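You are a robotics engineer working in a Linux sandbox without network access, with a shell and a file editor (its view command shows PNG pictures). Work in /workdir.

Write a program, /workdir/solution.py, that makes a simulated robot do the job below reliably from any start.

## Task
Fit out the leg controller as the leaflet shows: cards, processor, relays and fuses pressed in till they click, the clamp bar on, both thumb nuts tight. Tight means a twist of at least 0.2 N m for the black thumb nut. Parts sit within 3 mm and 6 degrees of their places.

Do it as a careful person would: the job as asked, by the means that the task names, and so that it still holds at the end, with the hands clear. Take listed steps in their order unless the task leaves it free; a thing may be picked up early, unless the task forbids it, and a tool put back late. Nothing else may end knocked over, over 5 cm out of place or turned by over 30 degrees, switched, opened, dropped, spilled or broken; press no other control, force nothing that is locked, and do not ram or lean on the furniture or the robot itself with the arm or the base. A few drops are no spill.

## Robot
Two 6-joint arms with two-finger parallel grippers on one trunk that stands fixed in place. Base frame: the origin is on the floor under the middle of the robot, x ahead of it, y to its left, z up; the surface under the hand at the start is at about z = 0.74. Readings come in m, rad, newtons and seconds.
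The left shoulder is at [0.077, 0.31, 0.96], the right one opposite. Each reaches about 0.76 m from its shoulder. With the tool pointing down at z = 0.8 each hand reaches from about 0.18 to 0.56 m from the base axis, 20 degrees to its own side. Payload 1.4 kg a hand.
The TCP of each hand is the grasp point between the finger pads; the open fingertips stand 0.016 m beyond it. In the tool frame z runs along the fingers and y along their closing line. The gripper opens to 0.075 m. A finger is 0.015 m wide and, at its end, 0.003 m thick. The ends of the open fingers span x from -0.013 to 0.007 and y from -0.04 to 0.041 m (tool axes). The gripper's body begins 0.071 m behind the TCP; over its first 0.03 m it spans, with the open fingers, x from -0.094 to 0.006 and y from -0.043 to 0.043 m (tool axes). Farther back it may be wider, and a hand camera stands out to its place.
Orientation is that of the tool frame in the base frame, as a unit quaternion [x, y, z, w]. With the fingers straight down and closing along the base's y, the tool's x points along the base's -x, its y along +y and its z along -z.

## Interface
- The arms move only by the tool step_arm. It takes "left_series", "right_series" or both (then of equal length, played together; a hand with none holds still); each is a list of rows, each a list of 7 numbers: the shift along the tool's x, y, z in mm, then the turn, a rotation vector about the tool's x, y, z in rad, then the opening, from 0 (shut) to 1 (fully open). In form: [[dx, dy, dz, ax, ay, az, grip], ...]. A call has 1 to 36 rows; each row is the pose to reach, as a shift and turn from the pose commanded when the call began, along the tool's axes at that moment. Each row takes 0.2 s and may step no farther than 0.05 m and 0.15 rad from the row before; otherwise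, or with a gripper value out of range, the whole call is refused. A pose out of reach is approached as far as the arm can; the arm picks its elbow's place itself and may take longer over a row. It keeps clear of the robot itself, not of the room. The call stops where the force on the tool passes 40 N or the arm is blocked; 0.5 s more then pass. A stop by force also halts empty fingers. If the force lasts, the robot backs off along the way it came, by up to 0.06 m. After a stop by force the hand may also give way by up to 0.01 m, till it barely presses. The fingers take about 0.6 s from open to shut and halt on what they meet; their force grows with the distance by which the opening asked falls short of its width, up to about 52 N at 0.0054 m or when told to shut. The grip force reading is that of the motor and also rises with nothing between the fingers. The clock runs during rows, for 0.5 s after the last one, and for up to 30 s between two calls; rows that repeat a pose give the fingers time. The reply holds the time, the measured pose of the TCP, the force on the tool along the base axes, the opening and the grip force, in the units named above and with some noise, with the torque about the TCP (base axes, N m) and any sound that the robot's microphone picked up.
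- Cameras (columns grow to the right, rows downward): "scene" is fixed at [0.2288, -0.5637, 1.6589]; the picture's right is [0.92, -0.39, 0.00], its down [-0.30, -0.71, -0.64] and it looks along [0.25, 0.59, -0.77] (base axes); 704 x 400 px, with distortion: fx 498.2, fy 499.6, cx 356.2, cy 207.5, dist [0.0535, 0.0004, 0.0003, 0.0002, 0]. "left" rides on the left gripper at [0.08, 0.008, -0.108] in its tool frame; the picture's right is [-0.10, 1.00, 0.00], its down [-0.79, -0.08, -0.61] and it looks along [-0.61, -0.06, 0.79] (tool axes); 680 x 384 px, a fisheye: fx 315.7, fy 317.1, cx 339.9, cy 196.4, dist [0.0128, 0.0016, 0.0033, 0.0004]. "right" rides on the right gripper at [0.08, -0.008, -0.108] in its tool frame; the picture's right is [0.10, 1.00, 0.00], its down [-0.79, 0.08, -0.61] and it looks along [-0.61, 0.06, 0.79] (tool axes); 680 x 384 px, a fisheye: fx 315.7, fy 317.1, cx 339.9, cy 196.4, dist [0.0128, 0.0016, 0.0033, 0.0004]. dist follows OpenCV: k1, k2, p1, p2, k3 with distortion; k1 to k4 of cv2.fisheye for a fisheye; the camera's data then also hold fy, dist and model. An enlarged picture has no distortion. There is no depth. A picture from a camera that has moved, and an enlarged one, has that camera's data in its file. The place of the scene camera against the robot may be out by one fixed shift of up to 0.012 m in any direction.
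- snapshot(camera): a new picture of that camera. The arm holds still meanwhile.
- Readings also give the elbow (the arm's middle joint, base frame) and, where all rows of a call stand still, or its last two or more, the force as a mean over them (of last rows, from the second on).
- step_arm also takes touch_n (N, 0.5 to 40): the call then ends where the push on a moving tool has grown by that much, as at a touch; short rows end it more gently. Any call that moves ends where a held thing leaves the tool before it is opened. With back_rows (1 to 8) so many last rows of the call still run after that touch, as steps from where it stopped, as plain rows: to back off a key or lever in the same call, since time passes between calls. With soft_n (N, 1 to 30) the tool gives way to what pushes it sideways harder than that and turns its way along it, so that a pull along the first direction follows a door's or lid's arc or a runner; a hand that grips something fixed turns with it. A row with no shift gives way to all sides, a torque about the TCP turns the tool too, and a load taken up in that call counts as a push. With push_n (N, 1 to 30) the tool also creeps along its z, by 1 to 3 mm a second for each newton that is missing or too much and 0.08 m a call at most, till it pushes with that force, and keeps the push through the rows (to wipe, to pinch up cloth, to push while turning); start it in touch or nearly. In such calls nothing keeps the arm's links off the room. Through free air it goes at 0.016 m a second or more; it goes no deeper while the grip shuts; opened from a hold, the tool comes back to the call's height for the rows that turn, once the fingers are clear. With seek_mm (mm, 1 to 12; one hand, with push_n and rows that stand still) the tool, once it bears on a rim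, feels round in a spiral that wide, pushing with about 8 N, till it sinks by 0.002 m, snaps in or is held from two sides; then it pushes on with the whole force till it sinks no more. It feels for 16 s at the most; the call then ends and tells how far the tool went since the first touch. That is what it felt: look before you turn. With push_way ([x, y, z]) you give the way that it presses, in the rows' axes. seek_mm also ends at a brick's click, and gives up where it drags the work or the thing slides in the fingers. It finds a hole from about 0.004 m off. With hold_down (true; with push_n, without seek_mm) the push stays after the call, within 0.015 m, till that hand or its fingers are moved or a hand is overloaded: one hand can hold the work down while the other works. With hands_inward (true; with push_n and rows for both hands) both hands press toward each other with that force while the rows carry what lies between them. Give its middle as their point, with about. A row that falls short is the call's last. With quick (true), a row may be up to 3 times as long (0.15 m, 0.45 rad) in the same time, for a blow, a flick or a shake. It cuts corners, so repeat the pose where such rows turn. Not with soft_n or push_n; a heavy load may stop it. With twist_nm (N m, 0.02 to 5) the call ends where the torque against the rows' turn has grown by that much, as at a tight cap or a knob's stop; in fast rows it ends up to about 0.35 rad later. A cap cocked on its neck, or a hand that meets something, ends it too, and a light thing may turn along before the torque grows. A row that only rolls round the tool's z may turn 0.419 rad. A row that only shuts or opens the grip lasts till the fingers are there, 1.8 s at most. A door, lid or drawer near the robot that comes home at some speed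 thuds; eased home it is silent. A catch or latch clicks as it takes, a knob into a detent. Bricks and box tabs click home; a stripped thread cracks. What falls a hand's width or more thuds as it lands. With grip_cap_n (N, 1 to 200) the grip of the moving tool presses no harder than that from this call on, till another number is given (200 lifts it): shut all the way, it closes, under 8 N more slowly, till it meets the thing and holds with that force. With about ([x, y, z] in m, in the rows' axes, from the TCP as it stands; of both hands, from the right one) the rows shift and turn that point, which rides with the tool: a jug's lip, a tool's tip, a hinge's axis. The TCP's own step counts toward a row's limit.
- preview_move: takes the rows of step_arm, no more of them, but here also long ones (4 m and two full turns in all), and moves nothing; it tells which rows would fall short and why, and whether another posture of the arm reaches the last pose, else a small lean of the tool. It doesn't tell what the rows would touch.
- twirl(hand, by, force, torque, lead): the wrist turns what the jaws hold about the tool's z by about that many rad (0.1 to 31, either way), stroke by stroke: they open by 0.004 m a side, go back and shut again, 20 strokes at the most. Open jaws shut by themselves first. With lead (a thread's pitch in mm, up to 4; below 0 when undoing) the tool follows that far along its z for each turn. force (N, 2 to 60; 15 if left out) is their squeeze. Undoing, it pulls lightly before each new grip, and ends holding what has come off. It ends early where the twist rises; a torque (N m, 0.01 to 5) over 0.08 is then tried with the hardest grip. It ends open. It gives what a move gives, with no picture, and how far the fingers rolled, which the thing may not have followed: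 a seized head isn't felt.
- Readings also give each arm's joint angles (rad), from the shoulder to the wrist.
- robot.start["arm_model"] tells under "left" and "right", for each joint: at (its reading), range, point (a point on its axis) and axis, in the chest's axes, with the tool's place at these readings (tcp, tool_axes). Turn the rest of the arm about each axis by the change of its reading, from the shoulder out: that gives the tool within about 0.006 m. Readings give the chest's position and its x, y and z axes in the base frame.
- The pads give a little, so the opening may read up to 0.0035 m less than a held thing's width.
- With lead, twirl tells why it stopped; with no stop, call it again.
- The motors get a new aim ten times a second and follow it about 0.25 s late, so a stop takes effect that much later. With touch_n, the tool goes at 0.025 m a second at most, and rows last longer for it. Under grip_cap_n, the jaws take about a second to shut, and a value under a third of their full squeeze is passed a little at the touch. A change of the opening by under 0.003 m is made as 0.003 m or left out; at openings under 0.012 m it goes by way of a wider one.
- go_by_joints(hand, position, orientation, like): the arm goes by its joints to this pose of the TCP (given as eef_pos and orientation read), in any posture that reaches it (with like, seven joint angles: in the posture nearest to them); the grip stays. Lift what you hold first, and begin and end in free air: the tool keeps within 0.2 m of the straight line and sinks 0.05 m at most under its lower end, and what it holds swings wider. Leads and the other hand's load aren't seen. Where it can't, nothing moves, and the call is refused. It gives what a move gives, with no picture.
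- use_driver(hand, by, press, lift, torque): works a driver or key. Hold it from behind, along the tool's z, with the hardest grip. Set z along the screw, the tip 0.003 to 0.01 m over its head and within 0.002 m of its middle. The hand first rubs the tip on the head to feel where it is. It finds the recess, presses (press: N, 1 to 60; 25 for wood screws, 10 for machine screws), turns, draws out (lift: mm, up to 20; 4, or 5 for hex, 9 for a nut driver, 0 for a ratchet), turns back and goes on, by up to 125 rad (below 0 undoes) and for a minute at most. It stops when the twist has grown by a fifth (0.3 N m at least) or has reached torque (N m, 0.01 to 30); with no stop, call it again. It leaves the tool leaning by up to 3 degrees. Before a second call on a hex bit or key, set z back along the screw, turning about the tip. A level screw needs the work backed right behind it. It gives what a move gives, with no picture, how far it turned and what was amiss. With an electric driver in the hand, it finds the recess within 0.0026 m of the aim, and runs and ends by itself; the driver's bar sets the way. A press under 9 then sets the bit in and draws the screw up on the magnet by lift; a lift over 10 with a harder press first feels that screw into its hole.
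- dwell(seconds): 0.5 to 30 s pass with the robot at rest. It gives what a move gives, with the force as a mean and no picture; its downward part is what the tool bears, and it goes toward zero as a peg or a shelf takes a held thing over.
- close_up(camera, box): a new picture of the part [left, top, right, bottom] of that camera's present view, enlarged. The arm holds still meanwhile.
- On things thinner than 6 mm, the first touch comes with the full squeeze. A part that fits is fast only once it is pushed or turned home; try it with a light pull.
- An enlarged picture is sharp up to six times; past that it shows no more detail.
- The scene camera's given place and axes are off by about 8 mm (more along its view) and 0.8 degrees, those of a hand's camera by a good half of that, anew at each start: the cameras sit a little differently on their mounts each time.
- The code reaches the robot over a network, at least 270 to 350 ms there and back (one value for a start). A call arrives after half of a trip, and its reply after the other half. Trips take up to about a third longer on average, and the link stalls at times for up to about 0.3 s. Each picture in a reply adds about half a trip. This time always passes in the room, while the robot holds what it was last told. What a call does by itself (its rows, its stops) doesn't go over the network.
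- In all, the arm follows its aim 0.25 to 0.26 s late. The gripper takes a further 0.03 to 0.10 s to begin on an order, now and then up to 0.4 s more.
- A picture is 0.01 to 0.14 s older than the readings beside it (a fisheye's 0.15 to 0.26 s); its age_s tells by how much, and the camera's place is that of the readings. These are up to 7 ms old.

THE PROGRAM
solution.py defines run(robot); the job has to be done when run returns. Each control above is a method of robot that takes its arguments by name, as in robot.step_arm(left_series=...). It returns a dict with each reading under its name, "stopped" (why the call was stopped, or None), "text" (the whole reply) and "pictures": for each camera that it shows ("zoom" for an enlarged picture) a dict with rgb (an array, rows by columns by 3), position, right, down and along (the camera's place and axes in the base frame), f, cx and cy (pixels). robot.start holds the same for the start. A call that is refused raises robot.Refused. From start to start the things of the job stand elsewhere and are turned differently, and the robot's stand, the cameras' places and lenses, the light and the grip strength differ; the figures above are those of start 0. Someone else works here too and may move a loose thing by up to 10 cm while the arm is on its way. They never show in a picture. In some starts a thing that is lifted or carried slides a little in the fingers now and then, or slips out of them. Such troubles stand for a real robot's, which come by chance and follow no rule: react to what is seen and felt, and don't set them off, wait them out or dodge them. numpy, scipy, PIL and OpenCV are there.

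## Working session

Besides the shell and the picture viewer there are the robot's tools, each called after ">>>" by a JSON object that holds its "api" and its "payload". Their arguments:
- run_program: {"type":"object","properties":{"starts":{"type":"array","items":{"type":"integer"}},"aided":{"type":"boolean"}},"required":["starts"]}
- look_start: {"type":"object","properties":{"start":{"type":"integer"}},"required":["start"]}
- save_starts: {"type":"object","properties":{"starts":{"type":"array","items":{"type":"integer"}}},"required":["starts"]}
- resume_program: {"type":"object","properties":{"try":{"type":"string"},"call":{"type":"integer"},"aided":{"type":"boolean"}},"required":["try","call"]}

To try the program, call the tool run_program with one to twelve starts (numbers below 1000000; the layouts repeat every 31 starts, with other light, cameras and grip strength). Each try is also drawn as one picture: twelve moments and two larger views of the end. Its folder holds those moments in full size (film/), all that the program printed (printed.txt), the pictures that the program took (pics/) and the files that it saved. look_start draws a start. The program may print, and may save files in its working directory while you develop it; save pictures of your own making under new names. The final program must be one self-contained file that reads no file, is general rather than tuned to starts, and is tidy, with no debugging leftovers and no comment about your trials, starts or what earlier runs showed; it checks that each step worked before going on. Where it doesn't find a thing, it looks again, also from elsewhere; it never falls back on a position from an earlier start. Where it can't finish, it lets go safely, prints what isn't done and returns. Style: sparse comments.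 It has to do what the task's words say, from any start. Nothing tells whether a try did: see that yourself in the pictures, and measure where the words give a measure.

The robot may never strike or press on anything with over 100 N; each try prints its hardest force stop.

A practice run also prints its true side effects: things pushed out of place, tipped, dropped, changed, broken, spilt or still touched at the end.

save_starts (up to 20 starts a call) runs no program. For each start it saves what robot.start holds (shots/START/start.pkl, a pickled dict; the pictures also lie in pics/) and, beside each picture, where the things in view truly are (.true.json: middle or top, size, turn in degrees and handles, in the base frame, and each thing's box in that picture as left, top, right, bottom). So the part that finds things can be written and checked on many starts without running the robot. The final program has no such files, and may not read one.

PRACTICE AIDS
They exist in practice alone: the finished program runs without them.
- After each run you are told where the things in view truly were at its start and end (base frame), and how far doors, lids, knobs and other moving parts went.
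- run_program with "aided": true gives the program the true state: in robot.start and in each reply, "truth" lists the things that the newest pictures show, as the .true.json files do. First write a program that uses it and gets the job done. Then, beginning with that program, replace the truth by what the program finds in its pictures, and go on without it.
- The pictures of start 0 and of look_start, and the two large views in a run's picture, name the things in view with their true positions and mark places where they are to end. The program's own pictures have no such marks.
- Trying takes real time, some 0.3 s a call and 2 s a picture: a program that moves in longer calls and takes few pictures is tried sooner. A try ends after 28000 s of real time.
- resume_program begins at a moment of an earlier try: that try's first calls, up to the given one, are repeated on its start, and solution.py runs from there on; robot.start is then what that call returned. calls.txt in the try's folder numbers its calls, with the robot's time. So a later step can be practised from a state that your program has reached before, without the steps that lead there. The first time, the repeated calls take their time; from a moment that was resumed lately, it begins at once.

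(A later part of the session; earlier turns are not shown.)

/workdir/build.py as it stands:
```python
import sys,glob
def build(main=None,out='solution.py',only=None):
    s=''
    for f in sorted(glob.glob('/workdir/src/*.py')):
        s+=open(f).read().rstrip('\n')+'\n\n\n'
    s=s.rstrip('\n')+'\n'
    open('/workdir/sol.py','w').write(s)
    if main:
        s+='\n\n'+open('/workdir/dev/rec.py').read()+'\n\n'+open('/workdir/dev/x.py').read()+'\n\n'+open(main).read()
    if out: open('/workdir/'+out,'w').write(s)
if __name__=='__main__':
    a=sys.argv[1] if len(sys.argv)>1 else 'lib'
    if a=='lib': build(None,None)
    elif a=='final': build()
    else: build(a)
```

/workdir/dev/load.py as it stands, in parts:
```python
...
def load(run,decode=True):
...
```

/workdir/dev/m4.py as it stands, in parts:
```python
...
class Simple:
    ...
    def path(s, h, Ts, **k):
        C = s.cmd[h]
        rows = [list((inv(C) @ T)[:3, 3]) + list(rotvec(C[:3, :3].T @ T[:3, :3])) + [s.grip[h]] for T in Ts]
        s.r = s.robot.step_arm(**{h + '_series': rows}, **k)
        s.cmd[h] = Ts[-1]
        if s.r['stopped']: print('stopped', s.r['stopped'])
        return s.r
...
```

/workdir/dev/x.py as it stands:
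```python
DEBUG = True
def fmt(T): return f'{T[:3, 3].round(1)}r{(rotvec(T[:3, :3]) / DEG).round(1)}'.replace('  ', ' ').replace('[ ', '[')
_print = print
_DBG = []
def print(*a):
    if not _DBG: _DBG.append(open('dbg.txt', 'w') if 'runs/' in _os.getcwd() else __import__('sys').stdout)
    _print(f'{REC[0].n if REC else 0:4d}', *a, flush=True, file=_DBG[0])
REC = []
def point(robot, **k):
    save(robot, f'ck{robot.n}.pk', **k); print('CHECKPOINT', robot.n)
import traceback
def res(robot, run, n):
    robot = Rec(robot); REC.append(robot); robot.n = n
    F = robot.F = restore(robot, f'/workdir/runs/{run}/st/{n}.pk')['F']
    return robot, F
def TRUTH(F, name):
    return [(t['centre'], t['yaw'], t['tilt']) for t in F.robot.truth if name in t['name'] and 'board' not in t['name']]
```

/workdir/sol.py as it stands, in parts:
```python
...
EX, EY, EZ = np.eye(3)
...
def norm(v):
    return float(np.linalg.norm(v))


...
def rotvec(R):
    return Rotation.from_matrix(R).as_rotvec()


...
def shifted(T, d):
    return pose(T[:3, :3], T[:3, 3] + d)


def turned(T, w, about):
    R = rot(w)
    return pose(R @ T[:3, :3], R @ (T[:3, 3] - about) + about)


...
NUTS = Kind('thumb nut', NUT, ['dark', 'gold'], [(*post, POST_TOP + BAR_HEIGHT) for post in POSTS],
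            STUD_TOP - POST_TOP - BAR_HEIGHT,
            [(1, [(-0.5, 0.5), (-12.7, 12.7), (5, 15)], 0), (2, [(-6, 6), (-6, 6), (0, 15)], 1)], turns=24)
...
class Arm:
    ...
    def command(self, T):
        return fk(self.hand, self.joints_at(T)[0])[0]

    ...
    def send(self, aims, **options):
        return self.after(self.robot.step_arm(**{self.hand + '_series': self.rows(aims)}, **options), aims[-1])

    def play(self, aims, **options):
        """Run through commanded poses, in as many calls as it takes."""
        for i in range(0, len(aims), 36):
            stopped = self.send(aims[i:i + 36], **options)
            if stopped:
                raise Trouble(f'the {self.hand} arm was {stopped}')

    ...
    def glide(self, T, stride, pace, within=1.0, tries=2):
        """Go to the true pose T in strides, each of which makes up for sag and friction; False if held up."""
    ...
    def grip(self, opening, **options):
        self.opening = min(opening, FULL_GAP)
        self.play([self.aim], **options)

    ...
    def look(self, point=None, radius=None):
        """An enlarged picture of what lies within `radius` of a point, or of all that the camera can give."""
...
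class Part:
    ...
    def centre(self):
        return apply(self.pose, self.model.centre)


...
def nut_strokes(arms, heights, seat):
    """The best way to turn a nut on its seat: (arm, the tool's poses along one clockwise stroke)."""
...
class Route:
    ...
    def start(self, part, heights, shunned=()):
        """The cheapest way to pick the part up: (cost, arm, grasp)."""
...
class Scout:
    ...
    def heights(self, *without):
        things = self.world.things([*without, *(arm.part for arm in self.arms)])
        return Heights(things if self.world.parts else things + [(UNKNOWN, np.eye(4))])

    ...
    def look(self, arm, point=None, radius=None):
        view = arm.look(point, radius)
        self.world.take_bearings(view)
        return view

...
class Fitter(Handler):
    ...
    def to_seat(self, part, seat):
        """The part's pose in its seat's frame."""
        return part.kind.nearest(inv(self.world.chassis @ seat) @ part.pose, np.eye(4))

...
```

```bash
cd /workdir; cat > dev/lg <<'E'
#!/bin/bash
# dev/lg RUN [from [to]]
grep -v -e holder -e cand -e ' sight ' -e ' way ' -e anchored -e ' hold ' -e 'changed by as much' /workdir/runs/$1/dbg.txt | awk -v a=${2:-0} -v b=${3:-99999} '$1>=a && $1<=b' | sed 's/  */ /g' | cut -c1-${W:-170}
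E
chmod +x dev/lg; dev/lg 034_start0 30
```

```text
 37 inspect clamp bar 0.75 0 [533.8 333.2 760.3]r[-0.5 -0.5 90.3] 1 [-0.3 0. 0.6]
 37 plan clamp bar 0.3 ('left', '[45. 0. 14.]r[180. 0. 0.]', 20.0, '[533.4 378.2 774.3]r[126.6 127.3 0.7]')
 46 miss [ 0.7 0.5 -0.5]
 47 shut 18.9 20.0
 50 bring left 0.0 0.0 False
 52 offset [-7.9 -3.3 44.4]r[-0. -0.2 0.2]
 55 offset [-0.1 0.9 31.6]r[0.4 0. 0.1]
 61 landed [1.5 -0.2 18.6]r[0. -0.1 -0.1] [0, 0]
 64 offset [0.5 0.5 0.6]r[1. -0.5 0.1]
 71 inspect clamp bar 0.76 0 [444. 90.2 811.4]r[ 0.4 -1.4 -146. ] 1 [ 0.5 -0.2 0.3]
 71 stands [-0.5 -0.7 1.1]r[-1.1 0. 0.1]
 75 inspect thumb nut 0.11 0 [577. 407.1 753.2]r[-0.3 -0.3 139.5] 2 [-0.8 0.4 1.4]
 77 inspect thumb nut 0.05 0 [577.9 406.4 754.1]r[-4.9 -1.5 59.8] 5 [-0.3 0.2 2.2]
 77 TROUBLE Lost the thumb nut is not where it was
 91 inspect thumb nut 0.43 0.77 [512.2 431.9 752.8]r[-1.1 -0.8 47.3] 1 [0. 0. 0.1]
 91 plan thumb nut 1.0 ('left', '[0.8 -2.9 19. ]r[-109.6 -142.8 -0. ]', 25.4, '[514.5 430.7 770.2]r[42.8 173.6 -0.6]')
 102 miss [-0.9 0.7 0.8]
 103 shut 24.4 25.4
 106 bring left 0.3 0.3 False
 108 offset [3.1 -3.8 35.9]r[0.4 -0.1 0. ]
 112 offset [-0.5 0.5 21.9]r[-0.1 0.2 0. ]
 116 landed [0.6 0.2 8.2]r[-0.1 -0.2 -0. ] [0. 0.]
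 120 offset [0.2 -0.9 5.1]r[-1. 0.2 0. ]
 127 inspect thumb nut 0.18 0.64 [361. 35.6 827.4]r[-0.1 1.3 104.1] 2 [-0.5 -0.6 3.7]
 129 inspect thumb nut 0.23 0.66 [361.5 34.7 826.2]r[-1.7 -0.6 -73.7] 2 [-0. -1.4 2.4]
 132 inspect thumb nut 0.27 0.51 [361.2 34.9 826.2]r[-1.8 -0.3 -73.3] 3 [-0.2 -1.2 2.4]
 132 stands [-0.1 -0.8 7.9]r[-0.8 1.5 0. ]
 138 strokes left 21 [360.8 35.7 838.8]r[52.4 -172.2 -0. ] 7.9
 139 nut 7.9 [-0.1 0.1 6.8] 0.62 127 [([0.646, 0.341, 0.747], -87.0, 0), ([0.364, 0.034, 0.831], 134.0, 0)]
 144 stroke 0 [-0.7 -0.4 -0.2] 24.8 24.8 lag 0.011 [0.03 0.06 0.04] [ 3.14 -3.49 -0.03] 
 149 stroke 1 [-0.3 0.1 -0.7] 25.2 25.2 lag 0.008 [ 0.01 0.04 -0.02] [ 2.73 -3.96 1.13] 
 154 stroke 2 [-0.9 -0.3 -1.1] 24.8 24.8 lag 0.008 [0.02 0.09 0.05] [ 2.31 -3.03 0.87] 
 159 stroke 3 [-0.9 0.2 -0.7] 25.2 25.2 lag 0.015 [ 0.06 -0.06 0.03] [ 0.88 -1.06 0.39] 
 162 nut 5.4 [0.1 0.1 5.1] 0.6 124 [([0.646, 0.341, 0.747], -87.0, 0), ([0.364, 0.034, 0.83], -28.0, 0)]
 165 stroke 4 [-1.4 -0.1 -0.5] 25.2 25.2 lag 0.011 [0.04 0.04 0.05] [ 2.29 -2.48 0.94] 
 170 stroke 5 [ 0. -0.2 -0.7] 24.8 24.8 lag 0.012 [-0.02 -0.02 0.03] [ 2.1 -3.36 1.12] 
 175 stroke 6 [-0.3 0. -1.1] 25.2 25.2 lag 0.011 [-0.03 -0.08 0.04] [ 1.3 -1.71 0.64] 
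 180 stroke 7 [-0.5 0.6 -0.2] 25.2 25.2 lag 0.009 [0.06 0.01 0.09] [ 1.29 -1.8 0.67] 
 183 nut 3.7 [-0.1 -0. 3.9] 0.62 122 [([0.646, 0.341, 0.747], -87.0, 0), ([0.364, 0.034, 0.829], 168.0, 0)]
 186 stroke 8 [-0.2 -0.8 -0.6] 24.8 24.8 lag 0.012 [ 0. -0.01 0.08] [ 1.95 -2.79 0.46] 
 191 stroke 9 [-0.3 -0.9 -0.7] 25.2 25.2 lag 0.015 [0.08 0.05 0.09] [ 2.91 -2.61 0.33] 
 196 stroke 10 [-0.4 0. 0.3] 25.2 25.2 lag 0.009 [-0.03 0.06 0.05] [ 2.4 -2.76 1.3 ] 
 201 stroke 11 [-1. 0.6 0.2] 24.8 24.8 lag 0.009 [0.02 0.1 0.04] [ 2.03 -2.55 0.76] 
 204 nut 2.5 [-0. -0.1 2.5] 0.59 124 [([0.646, 0.341, 0.747], -87.0, 0), ([0.364, 0.034, 0.827], 5.0, 0)]
 208 stroke 12 [ 0.2 0.3 -0.2] 25.2 25.2 lag 0.012 [-0.03 -0.09 0.04] [ 1.44 -2.93 -0.06] 
 213 stroke 13 [-1. 0.4 0.3] 24.8 24.8 lag 0.012 [-0.01 -0.05 0.01] [ 2.23 -2.95 1.52] 
 218 stroke 14 [-0.7 -0.2 -0.3] 25.2 24.8 lag 0.009 [-0.02 -0.05 0.03] [ 1.94 -3.08 1.2 ] 
 223 stroke 15 [-0.3 0.5 -0.9] 25.5 25.5 lag 0.01 [-0.04 0. 0.04] [ 1.76 -2.56 0.6 ] 
 226 nut 1.0 [-0.1 -0.1 1.1] 0.56 122 [([0.646, 0.341, 0.747], -87.0, 0), ([0.364, 0.034, 0.826], -158.0, 0)]
 231 stroke 16 [ 0.2 -0.4 0.2] 24.8 25.2 lag 0.022 [-0.01 -0.1 0.16] [ 1.9 -1.96 0.24] 
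 236 ! stopped in row 18 (left hand): the held thing left the tool; the commanded pose is now the measured one None
 236 TROUBLE Trouble the left arm was stopped in row 18 (left hand): the held thing left the tool; the commanded pose is now the measured one
 244 inspect thumb nut 0.44 0.46 [361. 35.7 819.3]r[2.1 -0.7 -30.2] 4 [-0.5 0.3 -7. ]
 244 stands [0.3 0.2 1. ]r[0.8 -2. 0. ]
 249 strokes left 21 [360.9 35.4 838.8]r[52.4 -172.2 -0. ] 1.0
 250 nut 1.0 [-0.2 0. 1. ] 0.58 123 [([0.646, 0.341, 0.747], -87.0, 0), ([0.363, 0.034, 0.825], 113.0, 0)]
 254 stroke 0 [0.1 0. 0. ] 25.2 25.2 lag 0.023 [-0.06 -0.05 0.13] [ 0.58 -0.55 0.47] 
 259 stroke 1 [-0.5 0.7 0.2] 24.8 25.2 lag 0.03 [0.01 0.1 0.16] [ 2.88 -3.32 0.49] 
 266 stroke 2 [ 0.8 1.6 -0.1] 24.8 25.2 lag 0.023 [0.04 0.02 0.17] [ 2.61 -3.44 0.77] 
 272 stroke 3 [ 0.7 -0.5 -0.3] 24.8 25.2 lag 0.027 [-0.05 0. 0.12] [ 2. -3.37 1.38] 
 275 nut 0 [-0.3 -0. 1.1] 0.57 120 [([0.646, 0.341, 0.747], -87.0, 0), ([0.363, 0.034, 0.825], 109.0, 0)]
 279 stroke 4 [-0. 0.1 1.1] 24.8 25.2 lag 0.028 [-0.03 0. 0.17] [ 2.15 -2.9 1.24] 
 284 ! stopped in row 17 (left hand): the held thing left the tool; the commanded pose is now the measured one None
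 284 TROUBLE Trouble the left arm was stopped in row 17 (left hand): the held thing left the tool; the commanded pose is now the measured one
 292 inspect thumb nut 0.45 0.5 [361. 35.4 819.7]r[1.9 -0.1 -27.3] 1 [ 0.1 -0.3 0.5]
 292 stands [0.1 -0. 1.4]r[1.2 -1.5 0. ]
 298 strokes left 21 [360.9 35.4 838.8]r[52.4 -172.2 -0. ] 1.4
 299 nut 1.4 [-0.2 0.1 1.1] 0.6 124 [([0.646, 0.341, 0.747], -87.0, 0), ([0.363, 0.035, 0.825], 108.0, 0)]
 303 stroke 0 [-0.1 1. 0.9] 24.8 25.2 lag 0.028 [0.04 0.04 0.16] [ 3.24 -4.39 -0.31] 
 308 ! stopped in row 18 (left hand): the held thing left the tool; the commanded pose is now the measured one None
 308 TROUBLE Trouble the left arm was stopped in row 18 (left hand): the held thing left the tool; the commanded pose is now the measured one
 316 inspect thumb nut 0.43 0.7 [361.1 35.9 819.7]r[0.7 -2.2 25.8] 2 [-0.1 0.7 -0. ]
 316 stands [0.4 0.4 1.4]r[-0.1 -2.2 -0. ]
 321 strokes left 21 [360.9 35.4 838.8]r[52.4 -172.2 -0. ] 1.4
 322 nut 1.4 [-0.1 0.2 1. ] 0.59 124 [([0.646, 0.341, 0.747], -87.0, 0), ([0.363, 0.035, 0.825], 107.0, 0)]
 326 stroke 0 [ 0.3 0.8 -0.3] 24.8 24.8 lag 0.029 [-0.03 -0.08 0.18] [ 2.04 -2.8 0.38] 
 332 stroke 1 [ 1. -0.4 0.5] 24.8 24.8 lag 0.033 [-0.05 -0.08 0.18] [ 0.81 -1.98 1.11] 
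 337 stroke 2 [-0.8 -0.7 -0.8] 25.2 25.2 lag 0.027 [-0.04 -0.06 0.16] [ 2.86 -2.56 0.22] 
 342 ! stopped in row 20 (left hand): the held thing left the tool; the commanded pose is now the measured one None
 342 TROUBLE Trouble the left arm was stopped in row 20 (left hand): the held thing left the tool; the commanded pose is now the measured one
 350 inspect thumb nut 0.42 0.71 [361.4 35.9 820.1]r[-1.2 -1.5 90.3] 1 [0.4 0.1 0.4]
 350 stands [0.6 0.2 1.8]r[-0.8 -1.5 -0. ]
 355 strokes left 21 [361. 35.4 838.8]r[52.3 -172.2 -0. ] 1.8
 356 nut 1.8 [-0.3 0.1 1.2] 0.59 124 [([0.646, 0.341, 0.747], -87.0, 0), ([0.363, 0.035, 0.825], 104.0, 0)]
 362 ! stopped in row 17 (left hand): the held thing left the tool; the commanded pose is now the measured one None
 362 TROUBLE Trouble the left arm was stopped in row 17 (left hand): the held thing left the tool; the commanded pose is now the measured one
 370 inspect thumb nut 0.42 0.79 [361.1 35.8 819.9]r[0.9 -1.8 4.6] 1 [-0.3 -0.2 -0.2]
 370 stands [0.3 0.3 1.6]r[-0.2 -2. -0. ]
 375 strokes left 21 [361. 35.4 838.8]r[52.3 -172.2 -0. ] 1.6
 376 nut 1.6 [-0.3 0.2 1.2] 0.6 122 [([0.646, 0.341, 0.747], -87.0, 0), ([0.363, 0.036, 0.825], 104.0, 0)]
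 380 ! stopped in row 17 (left hand): the held thing left the tool; the commanded pose is now the measured one None
 380 TROUBLE Trouble the left arm was stopped in row 17 (left hand): the held thing left the tool; the commanded pose is now the measured one
 388 inspect thumb nut 0.42 0.79 [360.9 35.8 819.8]r[1.2 -0.9 2.7] 1 [-0.1 -0. -0.1]
 388 stands [0.1 0.4 1.5]r[0.5 -1.4 0. ]
 393 strokes left 21 [361.1 35.4 838.8]r[52.3 -172.2 -0. ] 1.5
 394 nut 1.5 [-0.2 0.3 1.1] 0.59 125 [([0.646, 0.341, 0.747], -87.0, 0), ([0.362, 0.036, 0.825], 104.0, 0)]
 400 stroke 0 [-0.5 0.5 -1. ] 25.2 24.8 lag 0.029 [-0.04 -0.09 0.19] [ 1.7 -2.87 -0.19] 
 405 ! stopped in row 21 (left hand): the held thing left the tool; the commanded pose is now the measured one None
 405 TROUBLE Trouble the left arm was stopped in row 21 (left hand): the held thing left the tool; the commanded pose is now the measured one
 413 inspect thumb nut 0.42 0.65 [361.2 36. 820.4]r[ 1.9 0.3 -158.4] 1 [0.3 0.3 0.6]
 413 stands [0.3 0.4 2.1]r[-0.3 -1.3 -0. ]
 418 strokes left 21 [361.1 35.5 838.8]r[52.3 -172.2 -0. ] 2.1
 419 nut 2.1 [-0.3 0.3 1.2] 0.6 124 [([0.646, 0.341, 0.747], -87.0, 0), ([0.362, 0.037, 0.825], 103.0, 0)]
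 423 stroke 0 [ 0.2 0.4 -0.5] 24.8 24.8 lag 0.027 [ 0.01 -0.07 0.18] [ 0.99 -1.93 0.18] 
 428 ! stopped in row 19 (left hand): the held thing left the tool; the commanded pose is now the measured one None
 428 TROUBLE Trouble the left arm was stopped in row 19 (left hand): the held thing left the tool; the commanded pose is now the measured one
 436 inspect thumb nut 0.42 0.79 [361.3 36.2 819.9]r[1.1 -1.7 4.1] 1 [ 0. 0.2 -0.6]
 436 stands [0.4 0.5 1.6]r[0. -2. 0.]
 441 strokes left 21 [361.2 35.6 838.8]r[52.2 -172.3 -0. ] 1.6
 442 nut 1.6 [-0.3 0.2 1.2] 0.61 125 [([0.646, 0.341, 0.747], -87.0, 0), ([0.362, 0.037, 0.825], 102.0, 0)]
 446 ! stopped in row 17 (left hand): the held thing left the tool; the commanded pose is now the measured one None
 446 TROUBLE Trouble the left arm was stopped in row 17 (left hand): the held thing left the tool; the commanded pose is now the measured one
 454 inspect thumb nut 0.44 0.5 [361.1 35.6 820.4]r[-0.5 -1.9 178.3] 1 [-0. -0.6 0.5]
 454 stands [-0.1 0.1 2.1]r[0.8 -0.9 0. ]
 460 strokes left 21 [361.2 35.6 838.8]r[52.2 -172.3 -0. ] 2.1
 461 nut 2.1 [-0.4 0.3 1.2] 0.61 126 [([0.646, 0.341, 0.747], -87.0, 0), ([0.362, 0.037, 0.825], 101.0, 0)]
 467 ! stopped in row 21 (left hand): the held thing left the tool; the commanded pose is now the measured one None
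 467 TROUBLE Trouble the left arm was stopped in row 21 (left hand): the held thing left the tool; the commanded pose is now the measured one
 475 inspect thumb nut 0.41 0.72 [361.3 35.7 820.2]r[1.5 -1.2 -89.1] 2 [ 0. 0.2 -0.2]
 475 stands [0. 0. 1.9]r[-0.8 -1.5 -0. ]
 480 strokes left 21 [361.3 35.7 838.8]r[52.1 -172.3 -0. ] 1.9
 481 nut 1.9 [-0.3 0.2 1.3] 0.6 125 [([0.646, 0.341, 0.747], -87.0, 0), ([0.362, 0.037, 0.825], 101.0, 0)]
 485 stroke 0 [-0.7 1.2 0.1] 25.2 24.8 lag 0.029 [-0.01 -0.05 0.19] [ 0.23 -0.76 0.39] 
 490 ! stopped in row 16 (left hand): the held thing left the tool; the commanded pose is now the measured one None
 490 TROUBLE Trouble the left arm was stopped in row 16 (left hand): the held thing left the tool; the commanded pose is now the measured one
 490 Traceback (most recent call last):
```

```bash
cd /workdir; W=150 dev/lg 034_start9 30 | grep -v -e inspect -e 'stands' -e miss -e shut | sed 's/the commanded pose is now.*//; s/\[(\[0.601, 0.418, 0.758\], -11.0, 0), //' | awk 'NR<48 || NR>100' | head -80; python3 - <<'E'
import sys; sys.path.insert(0,'/workdir')
from dev.re import *
L=[e for e in load('034_start0',False) if e[1]=='close_up']
print([t for t in L[-1][3]['truth'] if 'nut' in t['name'] or 'chassis' in t['name']][::2])
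E
ls runs/034_start0; cat runs/034_start0/printed.txt | head
```

```text
 37 plan clamp bar 6.3 ('left', '[73.8 0. 18.6]r[-0. -165. -0.]', 20.0, '[557.8 400.6 778.6]r[121.8 -122.5 24. ]')
 49 bring left inf 7.1 ('[-84.7 0. 15.7]r[173.9 0. 46.6]', '[502.2 97.6 853.7]r[-38.6 -32.9 90.8]')
 68 bring right 3.7 3.7 False
 70 offset [1. 1. 40.3]r[-0.3 1.1 0.2]
 74 offset [-1.2 0.5 23.6]r[0.5 -0. -0.2]
 80 landed [1.8 -0.5 20.3]r[0. -0.2 -0.1] [0, 0]
 83 offset [1.4 -0.8 6. ]r[-1.9 -1.7 -0.3]
 85 offset [0.6 -0.7 2.7]r[-0.5 0.3 -0.1]
 98 plan thumb nut 2.6 ('left', '[-8.7 2.3 20.3]r[21.6 163.7 -2.8]', 25.4, '[595.3 313.2 771.6]r[-78.6 143.8 6.2]')
 113 bring left 1.6 1.6 False
 115 offset [0.8 5.3 37. ]r[0.1 -0.3 0. ]
 118 offset [0.5 0.3 21.8]r[0.1 0. -0. ]
 122 landed [-0.4 -0. 10.5]r[0.1 -0.2 0. ] [0. 0.]
 126 offset [1.1 -0.1 4.6]r[-0. -0.4 -0. ]
 141 strokes left 20 [563.2 144.6 837.5]r[-58.9 139.7 15.8] 6.4
 142 nut 6.4 [ 0.2 -0. 6.8] 0.64 123 ([0.562, 0.15, 0.831], 113.0, 0)]
 147 stroke 0 [0.2 0.9 0.6] 24.9 24.9 lag 0.007 [-0.04 0.06 0.04] [-4.82 -0.05 -1.9 ] 
 152 stroke 1 [ 0.9 -0.2 0.2] 25.2 25.2 lag 0.002 [ 0.01 -0.07 0.03] [-5.15 0.24 -1.46] 
 157 stroke 2 [ 0.6 -0.5 0.9] 25.2 25.2 lag 0.005 [0.03 0.05 0.04] [-3.62 0.05 -1.63] 
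 162 stroke 3 [ 1. -0.1 0.7] 24.9 24.9 lag 0.004 [ 0.02 -0.18 0.02] [-7.04 0.53 -1.06] 
 165 nut 5.4 [-0. -0.2 5.5] 0.64 130 ([0.562, 0.15, 0.83], -26.0, 0)]
 170 stroke 4 [-0.4 -1. -0.3] 24.9 24.9 lag 0.004 [ 0.04 -0.06 0.07] [-4.91 0.16 -0.16] 
 177 stroke 5 [ 0.2 -0.6 -3.1] 24.9 24.9 lag 0.01 [-0.03 0.11 0.06] [-4.97 0.41 -0.45] 
 184 stroke 6 [-1.6 0.5 -4.6] 24.9 24.9 lag 0.004 [-0.01 0. 0.07] [-7.41 0.45 0.04] 
 189 stroke 7 [ 0.6 -1.1 -0.2] 25.2 25.2 lag 0.001 [ 0. -0.09 0.02] [-6.07 0.29 -1.63] 
 192 nut 4.1 [-0. -0.1 4. ] 0.64 125 ([0.562, 0.15, 0.829], -164.0, 0)]
 195 stroke 8 [-0.3 0.9 1.1] 25.2 25.2 lag 0.001 [ 0.04 -0.01 0. ] [-6.72 0.34 -1.37] 
 200 stroke 9 [ 0.6 -1.1 0.6] 25.2 25.2 lag 0.006 [ 0.02 -0.02 0.03] [-2.82 0.05 -0.6 ] 
 207 stroke 10 [-0.4 -1.8 -1.9] 24.9 24.9 lag 0.003 [0. 0.06 0.04] [-2.71 -0.52 -1.27] 
 212 stroke 11 [ 0.6 -0.3 0.7] 24.9 24.9 lag 0.01 [-0.04 -0.03 0.02] [-4.88 -0.05 0.3 ] 
 215 nut 2.6 [-0.1 -0.2 2.6] 0.66 130 ([0.562, 0.15, 0.827], 53.0, 0)]
 218 stroke 12 [-0.1 -0. -0.6] 25.2 24.9 lag -0.0 [ 0.02 -0.1 0.01] [-7.43 0.47 -1.47] 
 223 stroke 13 [ 0.5 -0.1 0.2] 25.2 25.2 lag 0.001 [ 0.04 -0.02 0.06] [-6.1 0.24 -1.73] 
 228 stroke 14 [ 0.5 -1. 0.1] 24.9 24.6 lag -0.005 [-0.02 0.03 0.03] [-4.34 -1.39 -0.66] 
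 233 stroke 15 [ 0.7 -1. -0.1] 24.9 24.6 lag 0.002 [ 0.07 0.1 -0.01] [-1.76 -0.09 -0.54] 
 236 nut 1.2 [ 0.1 -0.2 1.1] 0.63 131 ([0.562, 0.15, 0.826], -96.0, 0)]
 239 stroke 16 [-0.2 -1. -0.2] 25.2 24.9 lag 0.003 [ 0.07 -0.02 0.04] [-4.83 -0.51 -0.94] 
 244 ! stopped in row 17 (left hand): the held thing left the tool; 
 244 TROUBLE Trouble the left arm was stopped in row 17 (left hand): the held thing left the tool; 
 259 strokes left 20 [563.1 144.3 837.5]r[-58.9 139.7 15.8] 1.5
 260 nut 1.5 [0.2 0. 0.8] 0.62 119 ([0.562, 0.15, 0.825], 101.0, 0)]
 266 stroke 0 [-0.1 -0. -1.2] 24.9 24.9 lag 0.016 [0.04 0. 0.07] [-7.77 0.82 -0.4 ] 
 271 ! stopped in row 16 (left hand): the held thing left the tool; 
 271 TROUBLE Trouble the left arm was stopped in row 16 (left hand): the held thing left the tool; 
 287 strokes left 20 [562.9 144.4 837.5]r[-58.9 139.7 15.8] 2.1
 288 nut 2.1 [0.2 0.1 0.8] 0.62 122 ([0.561, 0.151, 0.825], 82.0, 0)]
 293 ! stopped in row 16 (left hand): the held thing left the tool; 
 575 offset [0.9 -2.1 13.9]r[-2. -3.2 -0.1]
 579 TROUBLE Trouble the thumb nut does not go onto its stud
 582 bring left 4.5 4.5 False
 584 offset [-1.5 0.5 30.2]r[-0.1 0.6 0. ]
 587 offset [-1.5 0.8 20.8]r[0.1 0. -0. ]
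 594 landed [0.2 -0.9 13.1]r[-0.1 -0.2 -0. ] [0. 0.]
 598 offset [0.6 -1.9 13.9]r[-2.3 -3.3 -0.1]
 604 offset [-1.3 -0.6 22.2]r[0. 0.4 -0. ]
 610 landed [0.1 0.3 13.4]r[-0.3 -0.2 -0. ] [-0.26 0.94]
 614 offset [0.4 -0.7 13.8]r[-2.3 -3.3 -0.1]
 620 offset [-2.1 0.2 19.7]r[-0. 0.4 0. ]
 624 landed [-0.4 -0. 13.3]r[-0.1 -0.2 -0. ] [-0.65 0.3 ]
 628 offset [-0.2 -1.2 13.9]r[-2.1 -3.3 -0.1]
 634 offset [-1.5 -0.7 23.4]r[-0.1 0.1 0. ]
 641 landed [-0.9 0.1 13. ]r[0. -0.1 0. ] [-1. 0.8]
 645 offset [-0.5 -0.6 13.7]r[-1.8 -2.2 -0. ]
 649 TROUBLE Trouble the thumb nut does not go onto its stud
 649 Traceback (most recent call last):
[{'name': 'leg controller chassis', 'centre': [0.469, 0.055, 0.785], 'size': [0.24, 0.15, 0.09], 'yaw': 32.0, 'tilt': 0, 'foot_top_z': [0.74, 0.83]}, {'name': 'black thumb nut', 'centre': [0.362, 0.037, 0.825], 'size': [0.026, 0.026, 0.015], 'yaw': 101.0, 'tilt': 0, 'foot_top_z': [0.818, 0.833]}]
calls.txt
dbg.txt
film
film.png
log.pk
pics
printed.txt
solution.py
st
```

```bash
cd /workdir; cat > dev/e2.py <<'E'
def run(robot):
    run, n = ('034_start0', 249) if robot.start['left_eef_pos'][1] < 0.1 else ('034_start9', 259)
    robot, F = res(robot, run, n)
    part = [p for p in F.world.parts if p.kind is NUTS and p.centre[2] > 810][0]
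    seat = min(NUTS.seats, key=lambda s: norm(F.to_seat(part, s)[:3, 3]))
    place = F.world.chassis @ seat
    arm, stroke = nut_strokes(F.arms, F.heights(part), place)
    F.look(arm, place[:3, 3], 100); place = F.world.chassis @ seat
    arm.glide(shifted(stroke[0], EZ), 8, 3, within=1.5)
    arm.grip(0, grip_cap_n=200)
    def show(k):
        lag = rotvec(arm.reading[:3, :3] @ arm.aim[:3, :3].T)[2]
        print(k, 'lag', round(lag, 3), arm.torque, arm.force, round(arm.gap, 1), arm.heard)
    arm.play([arm.aim] * 3); show(0)
    for k in range(1, 26):
        T = arm.command(turned(shifted(stroke[0], EZ), -EZ * 0.025 * k, place[:3, 3]))
        arm.send([T] * 3); show(k)
        if k % 5 == 0:
            arm.look(place[:3, 3], 200); print(TRUTH(F, 'nut')[-1], TRUTH(F, 'chassis'))
E
python3 build.py dev/e2.py
```

```text
(no output)
```

>>> {"api": "resume_program", "payload": {"try": "034_start0", "call": 249, "aided": true}}

```text
start 0: the program ran to its end; ended at 705 s after 35 calls; force stops 0; side effects: ctl nut is still touched; picture: runs/035_start0/film.png
truly, at the start (base frame, m): leg controller chassis middle [0.47, 0.054, 0.785], turned 34.0 degrees; orange clamp bar middle [0.538, 0.33, 0.763], turned -90.0 degrees; purple motor card middle [0.472, 0.412, 0.775], turned -90.0 degrees; purple motor card middle [0.472, 0.356, 0.775], turned -90.0 degrees; purple motor card middle [0.503, 0.297, 0.765], turned 102.0 degrees; purple motor card middle [0.433, 0.219, 0.756], turned 62.0 degrees; yellow blade fuse middle [0.637, -0.267, 0.756], turned 0.0 degrees; green blade fuse middle [0.447, -0.171, 0.755], turned 55.0 degrees; orange blade fuse middle [0.599, -0.318, 0.755], turned 21.0 degrees; red blade fuse middle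 [0.508, -0.223, 0.755], turned 148.0 degrees; blue power relay middle [0.409, -0.282, 0.751], turned 71.0 degrees; blue power relay middle [0.43, -0.372, 0.751], turned -57.0 degrees; red processor module middle [0.556, -0.156, 0.764], turned -90.0 degrees; black thumb nut middle [0.646, 0.341, 0.747], turned -87.0 degrees; black thumb nut middle [0.582, 0.403, 0.758], turned 71.0 degrees; motor card board middle [0.53, 0.33, 0.753], turned -90.0 degrees
truly, at the end (base frame, m): leg controller chassis middle [0.47, 0.054, 0.785], turned 33.0 degrees; orange clamp bar middle [0.447, 0.088, 0.814], turned 33.0 degrees; purple motor card middle [0.472, 0.412, 0.775], turned -90.0 degrees; purple motor card middle [0.472, 0.356, 0.775], turned -90.0 degrees; purple motor card middle [0.507, 0.297, 0.763], turned 175.0 degrees; purple motor card middle [0.433, 0.219, 0.756], turned 62.0 degrees; yellow blade fuse middle [0.637, -0.267, 0.756], turned 0.0 degrees; green blade fuse middle [0.447, -0.171, 0.755], turned 55.0 degrees; orange blade fuse middle [0.599, -0.318, 0.755], turned 21.0 degrees; red blade fuse middle [0.508, -0.223, 0.755], turned 148.0 degrees; blue power relay middle [0.409, -0.282, 0.751], turned 71.0 degrees; blue power relay middle [0.43, -0.372, 0.751], turned -57.0 degrees; red processor module middle [0.556, -0.156, 0.764], turned -90.0 degrees; black thumb nut middle [0.646, 0.341, 0.747], turned -87.0 degrees; black thumb nut middle [0.363, 0.034, 0.825], turned 86.0 degrees; fuse and relay board middle [0.53, -0.228, 0.753], turned -90.0 degrees
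```

>>> {"api": "resume_program", "payload": {"try": "034_start9", "call": 259, "aided": true}}

```text
start 9: the program ran to its end; ended at 686 s after 38 calls; force stops 0; side effects: ctl nut is still touched; picture: runs/036_start9/film.png
truly, at the start (base frame, m): leg controller chassis middle [0.52, 0.05, 0.785], turned -90.0 degrees; orange clamp bar middle [0.554, 0.328, 0.763], turned -89.0 degrees; purple motor card middle [0.487, 0.409, 0.775], turned -89.0 degrees; purple motor card middle [0.488, 0.353, 0.775], turned -89.0 degrees; purple motor card middle [0.489, 0.297, 0.775], turned -89.0 degrees; purple motor card middle [0.49, 0.241, 0.775], turned -89.0 degrees; yellow blade fuse middle [0.451, -0.292, 0.755], turned -77.0 degrees; green blade fuse middle [0.483, -0.093, 0.75], turned 93.0 degrees; orange blade fuse middle [0.48, -0.379, 0.744], turned -85.0 degrees; red blade fuse middle [0.462, -0.232, 0.755], turned -27.0 degrees; blue power relay middle [0.507, -0.312, 0.762], turned 175.0 degrees; blue power relay middle [0.561, -0.369, 0.755], turned -102.0 degrees; red processor module middle [0.533, -0.202, 0.765], turned -170.0 degrees; black thumb nut middle [0.601, 0.418, 0.758], turned -11.0 degrees; black thumb nut middle [0.595, 0.32, 0.758], turned -176.0 degrees; motor card board middle [0.546, 0.328, 0.753], turned -89.0 degrees
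truly, at the end (base frame, m): leg controller chassis middle [0.52, 0.05, 0.785], turned -90.0 degrees; orange clamp bar middle [0.561, 0.05, 0.814], turned -90.0 degrees; purple motor card middle [0.487, 0.409, 0.775], turned -89.0 degrees; purple motor card middle [0.488, 0.353, 0.775], turned -89.0 degrees; purple motor card middle [0.489, 0.297, 0.775], turned -89.0 degrees; purple motor card middle [0.49, 0.241, 0.775], turned -89.0 degrees; yellow blade fuse middle [0.451, -0.292, 0.755], turned -77.0 degrees; green blade fuse middle [0.483, -0.093, 0.75], turned 93.0 degrees; orange blade fuse middle [0.48, -0.379, 0.744], turned -85.0 degrees; red blade fuse middle [0.462, -0.232, 0.755], turned -27.0 degrees; blue power relay middle [0.507, -0.312, 0.762], turned 175.0 degrees; blue power relay middle [0.561, -0.369, 0.755], turned -102.0 degrees; red processor module middle [0.533, -0.202, 0.765], turned -170.0 degrees; black thumb nut middle [0.601, 0.418, 0.758], turned -11.0 degrees; black thumb nut middle [0.562, 0.15, 0.825], turned 69.0 degrees; motor card board middle [0.546, 0.328, 0.753], turned -89.0 degrees
```

```bash
cd /workdir; dev/lg 035_start0; dev/lg 036_start9
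```

```text
 254 0 lag 0.004 [0.18 0.02 0.05] [-1.64 0.83 0.11] 24.4 
 255 1 lag 0.024 [-0.22 -0.09 0.22] [-2.54 1.2 0. ] 24.4 
 256 2 lag 0.037 [0.05 0.03 0.23] [-1.32 0.2 -0.16] 24.4 
 257 3 lag 0.037 [0.31 0.11 0.21] [-2.71 0.74 0.08] 24.4 
 258 4 lag 0.043 [0.16 0.12 0.23] [-2.07 0.34 -0.11] 24.4 
 259 5 lag 0.044 [-0.14 -0.04 0.27] [-2.57 1.38 -0.48] 24.4 
 260 ([0.363, 0.034, 0.825], 108.0, 0) [([0.47, 0.054, 0.785], 33.0, 0)]
 261 6 lag 0.047 [-0.01 0. 0.32] [-1.57 -0.26 -0.15] 24.4 
 262 7 lag 0.051 [-0.17 0.13 0.27] [-2.61 1.14 -0.24] 24.4 
 263 8 lag 0.048 [-0.23 0.08 0.29] [-4.17 2.67 -0.32] 24.4 
 264 9 lag 0.046 [-0.05 -0.02 0.32] [-3.67 2.4 0.03] 24.4 
 265 10 lag 0.056 [-0.25 0.05 0.32] [-0.55 0.25 0.09] 24.4 
 266 ([0.363, 0.034, 0.825], 102.0, 0) [([0.47, 0.054, 0.785], 33.0, 0)]
 267 11 lag 0.056 [0.18 0.21 0.35] [ 2.22 -1.73 -0.28] 24.4 
 268 12 lag 0.057 [0.31 0.14 0.4 ] [-0.78 0.08 0.3 ] 24.4 
 269 13 lag 0.061 [-0.2 -0.01 0.37] [-2.84 1.25 -0.09] 24.4 
 270 14 lag 0.062 [0.32 0.13 0.38] [ 1.57 -2.8 0.06] 24.4 
 271 15 lag 0.062 [-0.35 -0.03 0.43] [-4.34 2.89 -0.58] 24.4 
 272 ([0.363, 0.034, 0.825], 96.0, 0) [([0.47, 0.054, 0.785], 33.0, 0)]
 273 16 lag 0.067 [-0.27 0. 0.42] [-3.54 1.78 0.15] 24.4 
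 274 17 lag 0.066 [-0.23 0.07 0.54] [-2.82 1.38 -0.2 ] 24.4 
 275 18 lag 0.076 [0.17 0.1 0.5 ] [-0.32 0.13 0.42] 24.4 
 276 19 lag 0.071 [0.11 0.08 0.47] [-2.1 0.95 -0.19] 24.4 
 277 20 lag 0.074 [0.18 0.09 0.45] [-2.04 0.7 0.04] 24.4 
 278 ([0.363, 0.034, 0.825], 90.0, 0) [([0.47, 0.054, 0.785], 33.0, 0)]
 279 21 lag 0.074 [0.16 0.16 0.51] [ 0.09 -0.75 0.07] 24.4 
 280 22 lag 0.073 [-0.08 -0.01 0.6 ] [ 0.4 -1.3 0.06] 24.4 
 281 23 lag 0.078 [0.05 0.06 0.54] [-2.85 1.39 0.25] 24.4 
 282 24 lag 0.077 [0.04 0.02 0.53] [-2.85 1.92 0.33] 24.4 
 283 25 lag 0.076 [-0.16 0.05 0.57] [-0.88 0.41 0.07] 24.4 
 284 ([0.363, 0.034, 0.825], 86.0, 0) [([0.47, 0.054, 0.785], 33.0, 0)]
 267 0 lag 0.006 [0.04 0.05 0.06] [-0.8 1.09 0.07] 24.6 
 268 1 lag 0.018 [-0.08 -0.07 0.11] [ 1.75 -0.94 0.57] 24.6 
 269 2 lag 0.015 [0.18 0.17 0.14] [ 5.93 -3.52 1.29] 24.6 
 270 3 lag 0.014 [0.16 0.07 0.09] [ 4.44 -3.03 0.82] 24.6 
 271 4 lag 0.016 [0.08 0.08 0.12] [ 4.54 -3.01 1.29] 24.6 
 272 5 lag 0.022 [ 0.02 -0.09 0.11] [ 4.1 -2.58 0.71] 24.6 
 273 ([0.562, 0.15, 0.825], 95.0, 0) [([0.52, 0.05, 0.785], -90.0, 0)]
 274 6 lag 0.017 [0.06 0.03 0.13] [ 4.89 -2.37 0.98] 24.6 
 275 7 lag 0.025 [ 0.07 -0.03 0.19] [ 1.77 -1.8 0.65] 24.6 
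 276 8 lag 0.026 [ 0.05 -0.03 0.17] [ 4.38 -2.58 0.88] 24.6 
 277 9 lag 0.033 [-0.12 -0.21 0.18] [ 2.96 -2.11 1.2 ] 24.6 
 278 10 lag 0.025 [ 0.05 -0.1 0.23] [-0.12 -1.25 0.24] 24.6 
 279 ([0.562, 0.15, 0.825], 88.0, 0) [([0.52, 0.05, 0.785], -90.0, 0)]
 280 11 lag 0.029 [-0.03 -0.07 0.2 ] [ 3.86 -2.64 0.8 ] 24.6 
 281 12 lag 0.022 [ 0.14 -0.11 0.12] [ 2.01 -1.75 0.67] 24.6 
 282 13 lag 0.029 [ 0.01 -0.08 0.23] [ 3.96 -2.75 0.79] 24.6 
 283 14 lag 0.037 [-0.15 -0.18 0.27] [ 0.21 -0.98 0.81] 24.6 
 284 15 lag 0.034 [-0.17 -0.13 0.27] [ 0.4 -1.2 0.45] 24.6 
 285 ([0.562, 0.15, 0.825], 81.0, 0) [([0.52, 0.05, 0.785], -90.0, 0)]
 286 16 lag 0.043 [-0.03 -0.1 0.31] [ 2.75 -1.98 0.72] 24.6 
 287 17 lag 0.042 [-0.03 -0.07 0.33] [ 2.77 -1.89 0.34] 24.6 
 288 18 lag 0.039 [-0.11 -0.1 0.29] [ 2.72 -2.2 0.57] 24.6 
 289 19 lag 0.043 [-0.07 -0.02 0.32] [ 4.69 -3.01 0.58] 24.6 
 290 20 lag 0.046 [0.1 0.3 0.55] [ 2.85 -2.53 0.76] 24.6 
 291 ([0.562, 0.15, 0.825], 75.0, 0) [([0.52, 0.05, 0.785], -90.0, 0)]
 292 21 lag 0.046 [-0.05 -0.07 0.35] [ 3.46 -2.28 0.65] 24.6 
 293 22 lag 0.05 [-0.17 -0.02 0.42] [ 2.72 -2.18 1.2 ] 24.6 
 294 23 lag 0.052 [0.01 0.02 0.53] [ 1.39 -1.8 0.89] 24.6 
 295 24 lag 0.051 [-0.12 -0.02 0.4 ] [ 3.44 -2.93 0.49] 24.6 
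 296 25 lag 0.057 [-0.09 0. 0.47] [ 2.74 -1.79 0.66] 24.6 
 297 ([0.562, 0.15, 0.825], 69.0, 0) [([0.52, 0.05, 0.785], -90.0, 0)]
```

```bash
cd /workdir; grep -e inspect -e TROUBLE runs/034_start9/dbg.txt | awk '$1>120 && $1<420' | cut -c1-110; grep -n -B1 -A6 'NUT = ' src/25_things.py; grep -n -A14 '^def nut' src/25_things.py; sed -n '/    def score/,/    def find_parts/p' src/50_world.py; python3 -m dev.hv 034_start0:127 034_start0:129 034_start0:139 034_start0:250
```

```text
 133     inspect thumb nut 0.32 0.8 [566.5 148.6 826.3]r[ 1.1  1.9 -177. ] 1 [-1.9  0.2  3.3]
 135     inspect thumb nut 0.39 0.74 [567.4 148.6 824.7]r[1.3 -1.7 28.9] 2 [-1.1  0.2  1.7]
 244 TROUBLE Trouble the left arm was stopped in row 17 (left hand): the held thing left the tool; the command
 252     inspect thumb nut 0.32 0.41 [566.6 148.2 820.9]r[-1.2 -1.9 22. ] 3 [-0.9 -0.1 -3.9]
 254     inspect thumb nut 0.38 0.62 [567.4 147.7 819.8]r[-2.  -0.5 125.9] 2 [-0.  -0.7 -4.9]
 271 TROUBLE Trouble the left arm was stopped in row 16 (left hand): the held thing left the tool; the command
 279     inspect thumb nut 0.3 0.8 [566.2 148.1 821.2]r[-0.  -0.7 106.8] 1 [-1.   0.3  1.4]
 281     inspect thumb nut 0.35 0.52 [566.8 147.9 820.4]r[0.6 -0.4 -63.1] 1 [-0.5  0.2  0.6]
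 293 TROUBLE Trouble the left arm was stopped in row 16 (left hand): the held thing left the tool; the command
 301     inspect thumb nut 0.31 0.79 [566.9 147.9 820.2]r[-5.4 -0.4 134.1] 4 [-0.3  0.2 -0.3]
 303     inspect thumb nut 0.38 0.69 [567.2 147.9 819.6]r[ 1.7  -1. -119.2] 1 [ 0.3  0.  -0.8]
 314 TROUBLE Trouble the left arm was stopped in row 13 (left hand): the held thing left the tool; the command
 322     inspect thumb nut 0.3 0.39 [566.4 148.3 821.1]r[-0.8 -2.4 44.5] 1 [-0.8  0.4  1.4]
 324     inspect thumb nut 0.35 0.68 [567.2 148.1 819.9]r[-0.4 -1.5 56.5] 0 [0.  0.1 0.2]
 335 TROUBLE Trouble the left arm was stopped in row 16 (left hand): the held thing left the tool; the command
 343     inspect thumb nut 0.32 0.79 [566.5 148.8 820.2]r[0.5 -1.4 -37.5] 0 [-0.7  0.7  0.4]
 345     inspect thumb nut 0.38 0.69 [567. 148.3 819.6]r[-1.2 -0.8 60.4] 1 [-0.1  0.3 -0.2]
 359 TROUBLE Trouble the left arm was stopped in row 16 (left hand): the held thing left the tool; the command
 367     inspect thumb nut 0.32 0.81 [566.7 148.5 819.6]r[ 1.1  -2.3 -105.9] 1 [-0.4  0.4 -0. ]
 369     inspect thumb nut 0.38 0.74 [566.6 148.5 820. ]r[ 1.1  -0.6 -119.7] 1 [-0.4  0.2  0.4]
 381 TROUBLE Trouble the left arm was stopped in row 16 (left hand): the held thing left the tool; the command
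 389     inspect thumb nut 0.32 0.42 [566.4 148.3 820.9]r[-1.6 -1.4 134.8] 1 [-0.2 -0.3  0.9]
 391     inspect thumb nut 0.37 0.67 [566.9 148.5 819.6]r[-2.  -1. 172.3] 1 [ 0.3 -0.1 -0.4]
 403 TROUBLE Trouble the left arm was stopped in row 13 (left hand): the held thing left the tool; the command
 411     inspect thumb nut 0.04 0.97 [563.2 154.3 832.6]r[132.4 48.7 -91.4] 120 [-9.4  2.3  2.5]
 411 TROUBLE Lost the thumb nut is not where it was
128-CHASSIS, CARD_BOARD, FUSE_BOARD = chassis_model(), card_board_model(), fuse_board_model()
129:CARD, PROCESSOR, RELAY, BAR, NUT = card_model(), processor_model(), relay_model(), bar_model(), nut_model()
130-FUSES = {colour: fuse_model(colour) for colour in FUSE_COLOURS}
131-LEAFLET = Model([Solid(*[[(x + a, y, z) for a, y in ((0, -210), (2, -210), (2, 210), (0, 210))]
132-                         for x, z in ((0, 7), (148.5, 264))], 'white')])
133-LEAFLET_FOOT = Model([box((0, 50), span(0, 420), (0, 1), 'white'), box((-30, 0), span(0, 460), (0, 1), 'mat')])
122:def nut_model():
123-    return Model([rod((0, 0), 12.6, (5, 14), 'dark', sides=20), rod((0, 0), (12.6, 12), (14, 15), 'dark', sides=20),
124-                  rod((0, 0), 7.3, (0, 5), 'gold'),
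125-                  rod((0, 0), 3.2, span(15, 0.04), 'slot', sides=12), rod((0, 0), 3.6, span(0, 0.04), 'slot', sides=12)])
126-
127-
128-CHASSIS, CARD_BOARD, FUSE_BOARD = chassis_model(), card_board_model(), fuse_board_model()
129-CARD, PROCESSOR, RELAY, BAR, NUT = card_model(), processor_model(), relay_model(), bar_model(), nut_model()
130-FUSES = {colour: fuse_model(colour) for colour in FUSE_COLOURS}
131-LEAFLET = Model([Solid(*[[(x + a, y, z) for a, y in ((0, -210), (2, -210), (2, 210), (0, 210))]
132-                         for x, z in ((0, 7), (148.5, 264))], 'white')])
133-LEAFLET_FOOT = Model([box((0, 50), span(0, 420), (0, 1), 'white'), box((-30, 0), span(0, 460), (0, 1), 'mat')])
    def score(self, kind, fit, others):
        """How well a fitted pose agrees with the pictures' edges and colours, and with resting on something."""
        shares, areas = np.array([overlap(kind.model, fit.T, kind.colours[0], v, others) for v in fit.views]).T
        return fit.quality * float(shares @ areas / (areas.sum() + 20)) * self.rests(kind, fit.T, others)

    def rests(self, kind, T, others):
        if T[2, 3] > TABLE + 110 or any(p.arm and norm(p.centre - T[:3, 3]) < 60 for p in self.parts):
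            return 1.0
        pts = kind.model.wire(3.0)
        world = apply(T, pts)
        gaps = np.min([world[:, 2] - TABLE] + [m.distance(apply(inv(S), world)) for m, S in others], axis=0)
        sunk = -min(gaps[pts[:, 2] >= 0].min(), (world[:, 2] - TABLE).min())
        return float(step(sunk, 9, 2.5) * step(gaps.min(), 12, 3)) * 0.7 + 0.3

    def best_views(self, point, views, others, count=3):
        """Up to `count` views that show a point large, unhidden and from different sides."""
        rated = []
        ring = np.array([[0, 0, 8], [12, 0, 6], [-12, 0, 6], [0, 12, 6], [0, -12, 6]])
        for view in views:
            uv, depth = view.project(point + ring)
            shown = view.inside(uv, 3) & (view.cast(others, uv)[0] > depth - 15)
            if shown.mean() > 0.5:
                rated.append((shown.mean() ** 2 * view.f / depth[0], unit(view.T[:3, 3] - point), view))
        out = []
        while rated and len(out) < count:
            _, way, view = rated.pop(int(np.argmax([r[0] for r in rated])))
            out.append(view)
            rated = [(worth * (0.5 + 0.5 * step(norm(w - way), 0.05, 0.4)), w, v) for worth, w, v in rated]
        return out

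    def recognise(self, kind, point, views, others, starts=()):
        """The part of that kind near the point, as it fits best; its doubt is how near another way of lying comes."""
        starts = list(starts)
        for view in views[:2]:
            starts += guesses(kind.model, kind.colours, view, point, others, reach=kind.model.radius / 3, keep=7)
        found = self.candidates(kind, starts, views, others)
        if found[0].score > 0.12:
            starts = kind.tumbled(kind.laid_flat(found[0].T))
            if np.abs(found[0].T[2, :3]).max() < math.cos(12 * DEG):
                starts += kind.tumbled(found[0].T)
            found += self.candidates(kind, starts, views, others)
        best = max(found, key=lambda part: part.score)
        best.doubt = max([0] + [p.score / (best.score + 1e-6) for p in found if kind.turn(p.T, best.T) > 25 * DEG])
        return best

    def candidates(self, kind, starts, views, others):
        rough = [fit_pose(kind.model, T, views, others, 5, stiffness(15, 6), 90, finest=1, play=VIEW_PLAY)
                 for T in starts]
        kept = []
        for fit in sorted(rough, key=lambda fit: -self.score(kind, fit, others)):
            if len(kept) < 4 and all(kind.turn(fit.T, k.T) > 6 * DEG or norm(fit.centre - k.centre) > 2 for k in kept):
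                kept.append(fit)
        return sorted((self.refine(kind, fit.T, fit.views, others) for fit in kept), key=lambda part: -part.score)

    def refine(self, kind, T, views, others, error=2.0):
        fit = fit_pose(kind.model, T, views, others, error, stiffness(10, 4), 160, play=VIEW_PLAY)
        return Part(kind, fit.T, self.score(kind, fit, others))

    def find_in_holders(self, views, kinds):
        for kind, board, place in HOLDERS:
            if kind in kinds and self.missing(kind) and board in self.estimate.found:
                T = self.estimate.place(board) @ pose(None, place)
                centre = apply(T, kind.model.centre)
                others = self.things(near=centre)
                shown = self.best_views(centre, views, others)
                if shown and all(norm(p.centre - centre) > 10 for p in self.parts):
                    part = self.refine(kind, T, shown, others, 3)
                    DEBUG and part.score > 0.1 and print('   holder', kind.name, centre.round(), round(part.score, 2))
                    if part.score > 0.27:
                        self.parts.append(part)

    def unexplained(self, ground, colour):
        covered = np.zeros(ground.open.shape, np.uint8)
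        for model, T in self.things():
            if model is CHASSIS or model not in MARK_COLOURS:
                covered |= ground.cover(model, T, 2, LOOKALIKES.get(colour, ()) if model is CHASSIS else None)
        return ground.open * (1 - covered)

    def lift(self, point, colour, views):
        """Slide a point along the best view's ray to where the other views have that colour, too."""
        eye = views[0].T[:3, 3]
        floor = TABLE + (PCB_TOP if self.over_chassis(point) else 0)
        heights = floor + np.arange(4, 42, 2.0)
        along = eye + (point - eye) * ((heights - eye[2]) / (point[2] - eye[2]))[:, None]
        cloud = along[:, None] + np.array(list(itertools.product((-9, -3, 3, 9), (-9, -3, 3, 9), (0,))))
        agree = sum(v.mask(colour, v.project(cloud)[0], v.level_for(point, 3)).mean(1) for v in views)
        weight = np.exp(12 * (agree - agree.max()) - 0.5 * ((heights - floor - 18) / 12) ** 2)
        return weight @ along / weight.sum()

    def refresh(self, views, but=()):
        """Put the loose parts that the views show right, and forget those that are gone."""
        for part in self.loose():
            others = self.things([part], part.centre)
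            shown = self.best_views(part.centre, views, others)
            if part not in but and part.kind is not BARS and len(shown) > 1:
                found = self.refine(part.kind, part.T, shown, others, 4)
                if found.score < 0.2:
                    self.parts.remove(part)
                elif found.score > part.score - 0.1:
                    part.T, part.score = found.T, found.score

    def find_bar(self, views, grounds):
        for start in flat_guesses(BAR, 'orange', grounds, TABLE + 15, 1):
            centre = apply(start, BAR.centre)
            others = self.things(near=centre, reach=130)
            shown = [self.best_views(apply(start, [x, 0, 8]), views, others, 2) for x in (-90, 0, 90)]
            shown = list(dict.fromkeys(v for some in shown for v in some))
            starts = [shifted(start, start[:3, :3] @ [x, 0, z]) for x in (-12, 0, 12) for z in (-12, 4)]
            fit = best_fit(BAR, starts, shown, others, error=9, held=stiffness([3, 3, 5], 12), play=VIEW_PLAY)
            score = self.score(BARS, fit, others) if shown else 0
            if score > 0.25:
                self.parts.append(Part(BARS, fit.T, score))

    def find_parts(self, views, low, high, kinds=KINDS):
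```

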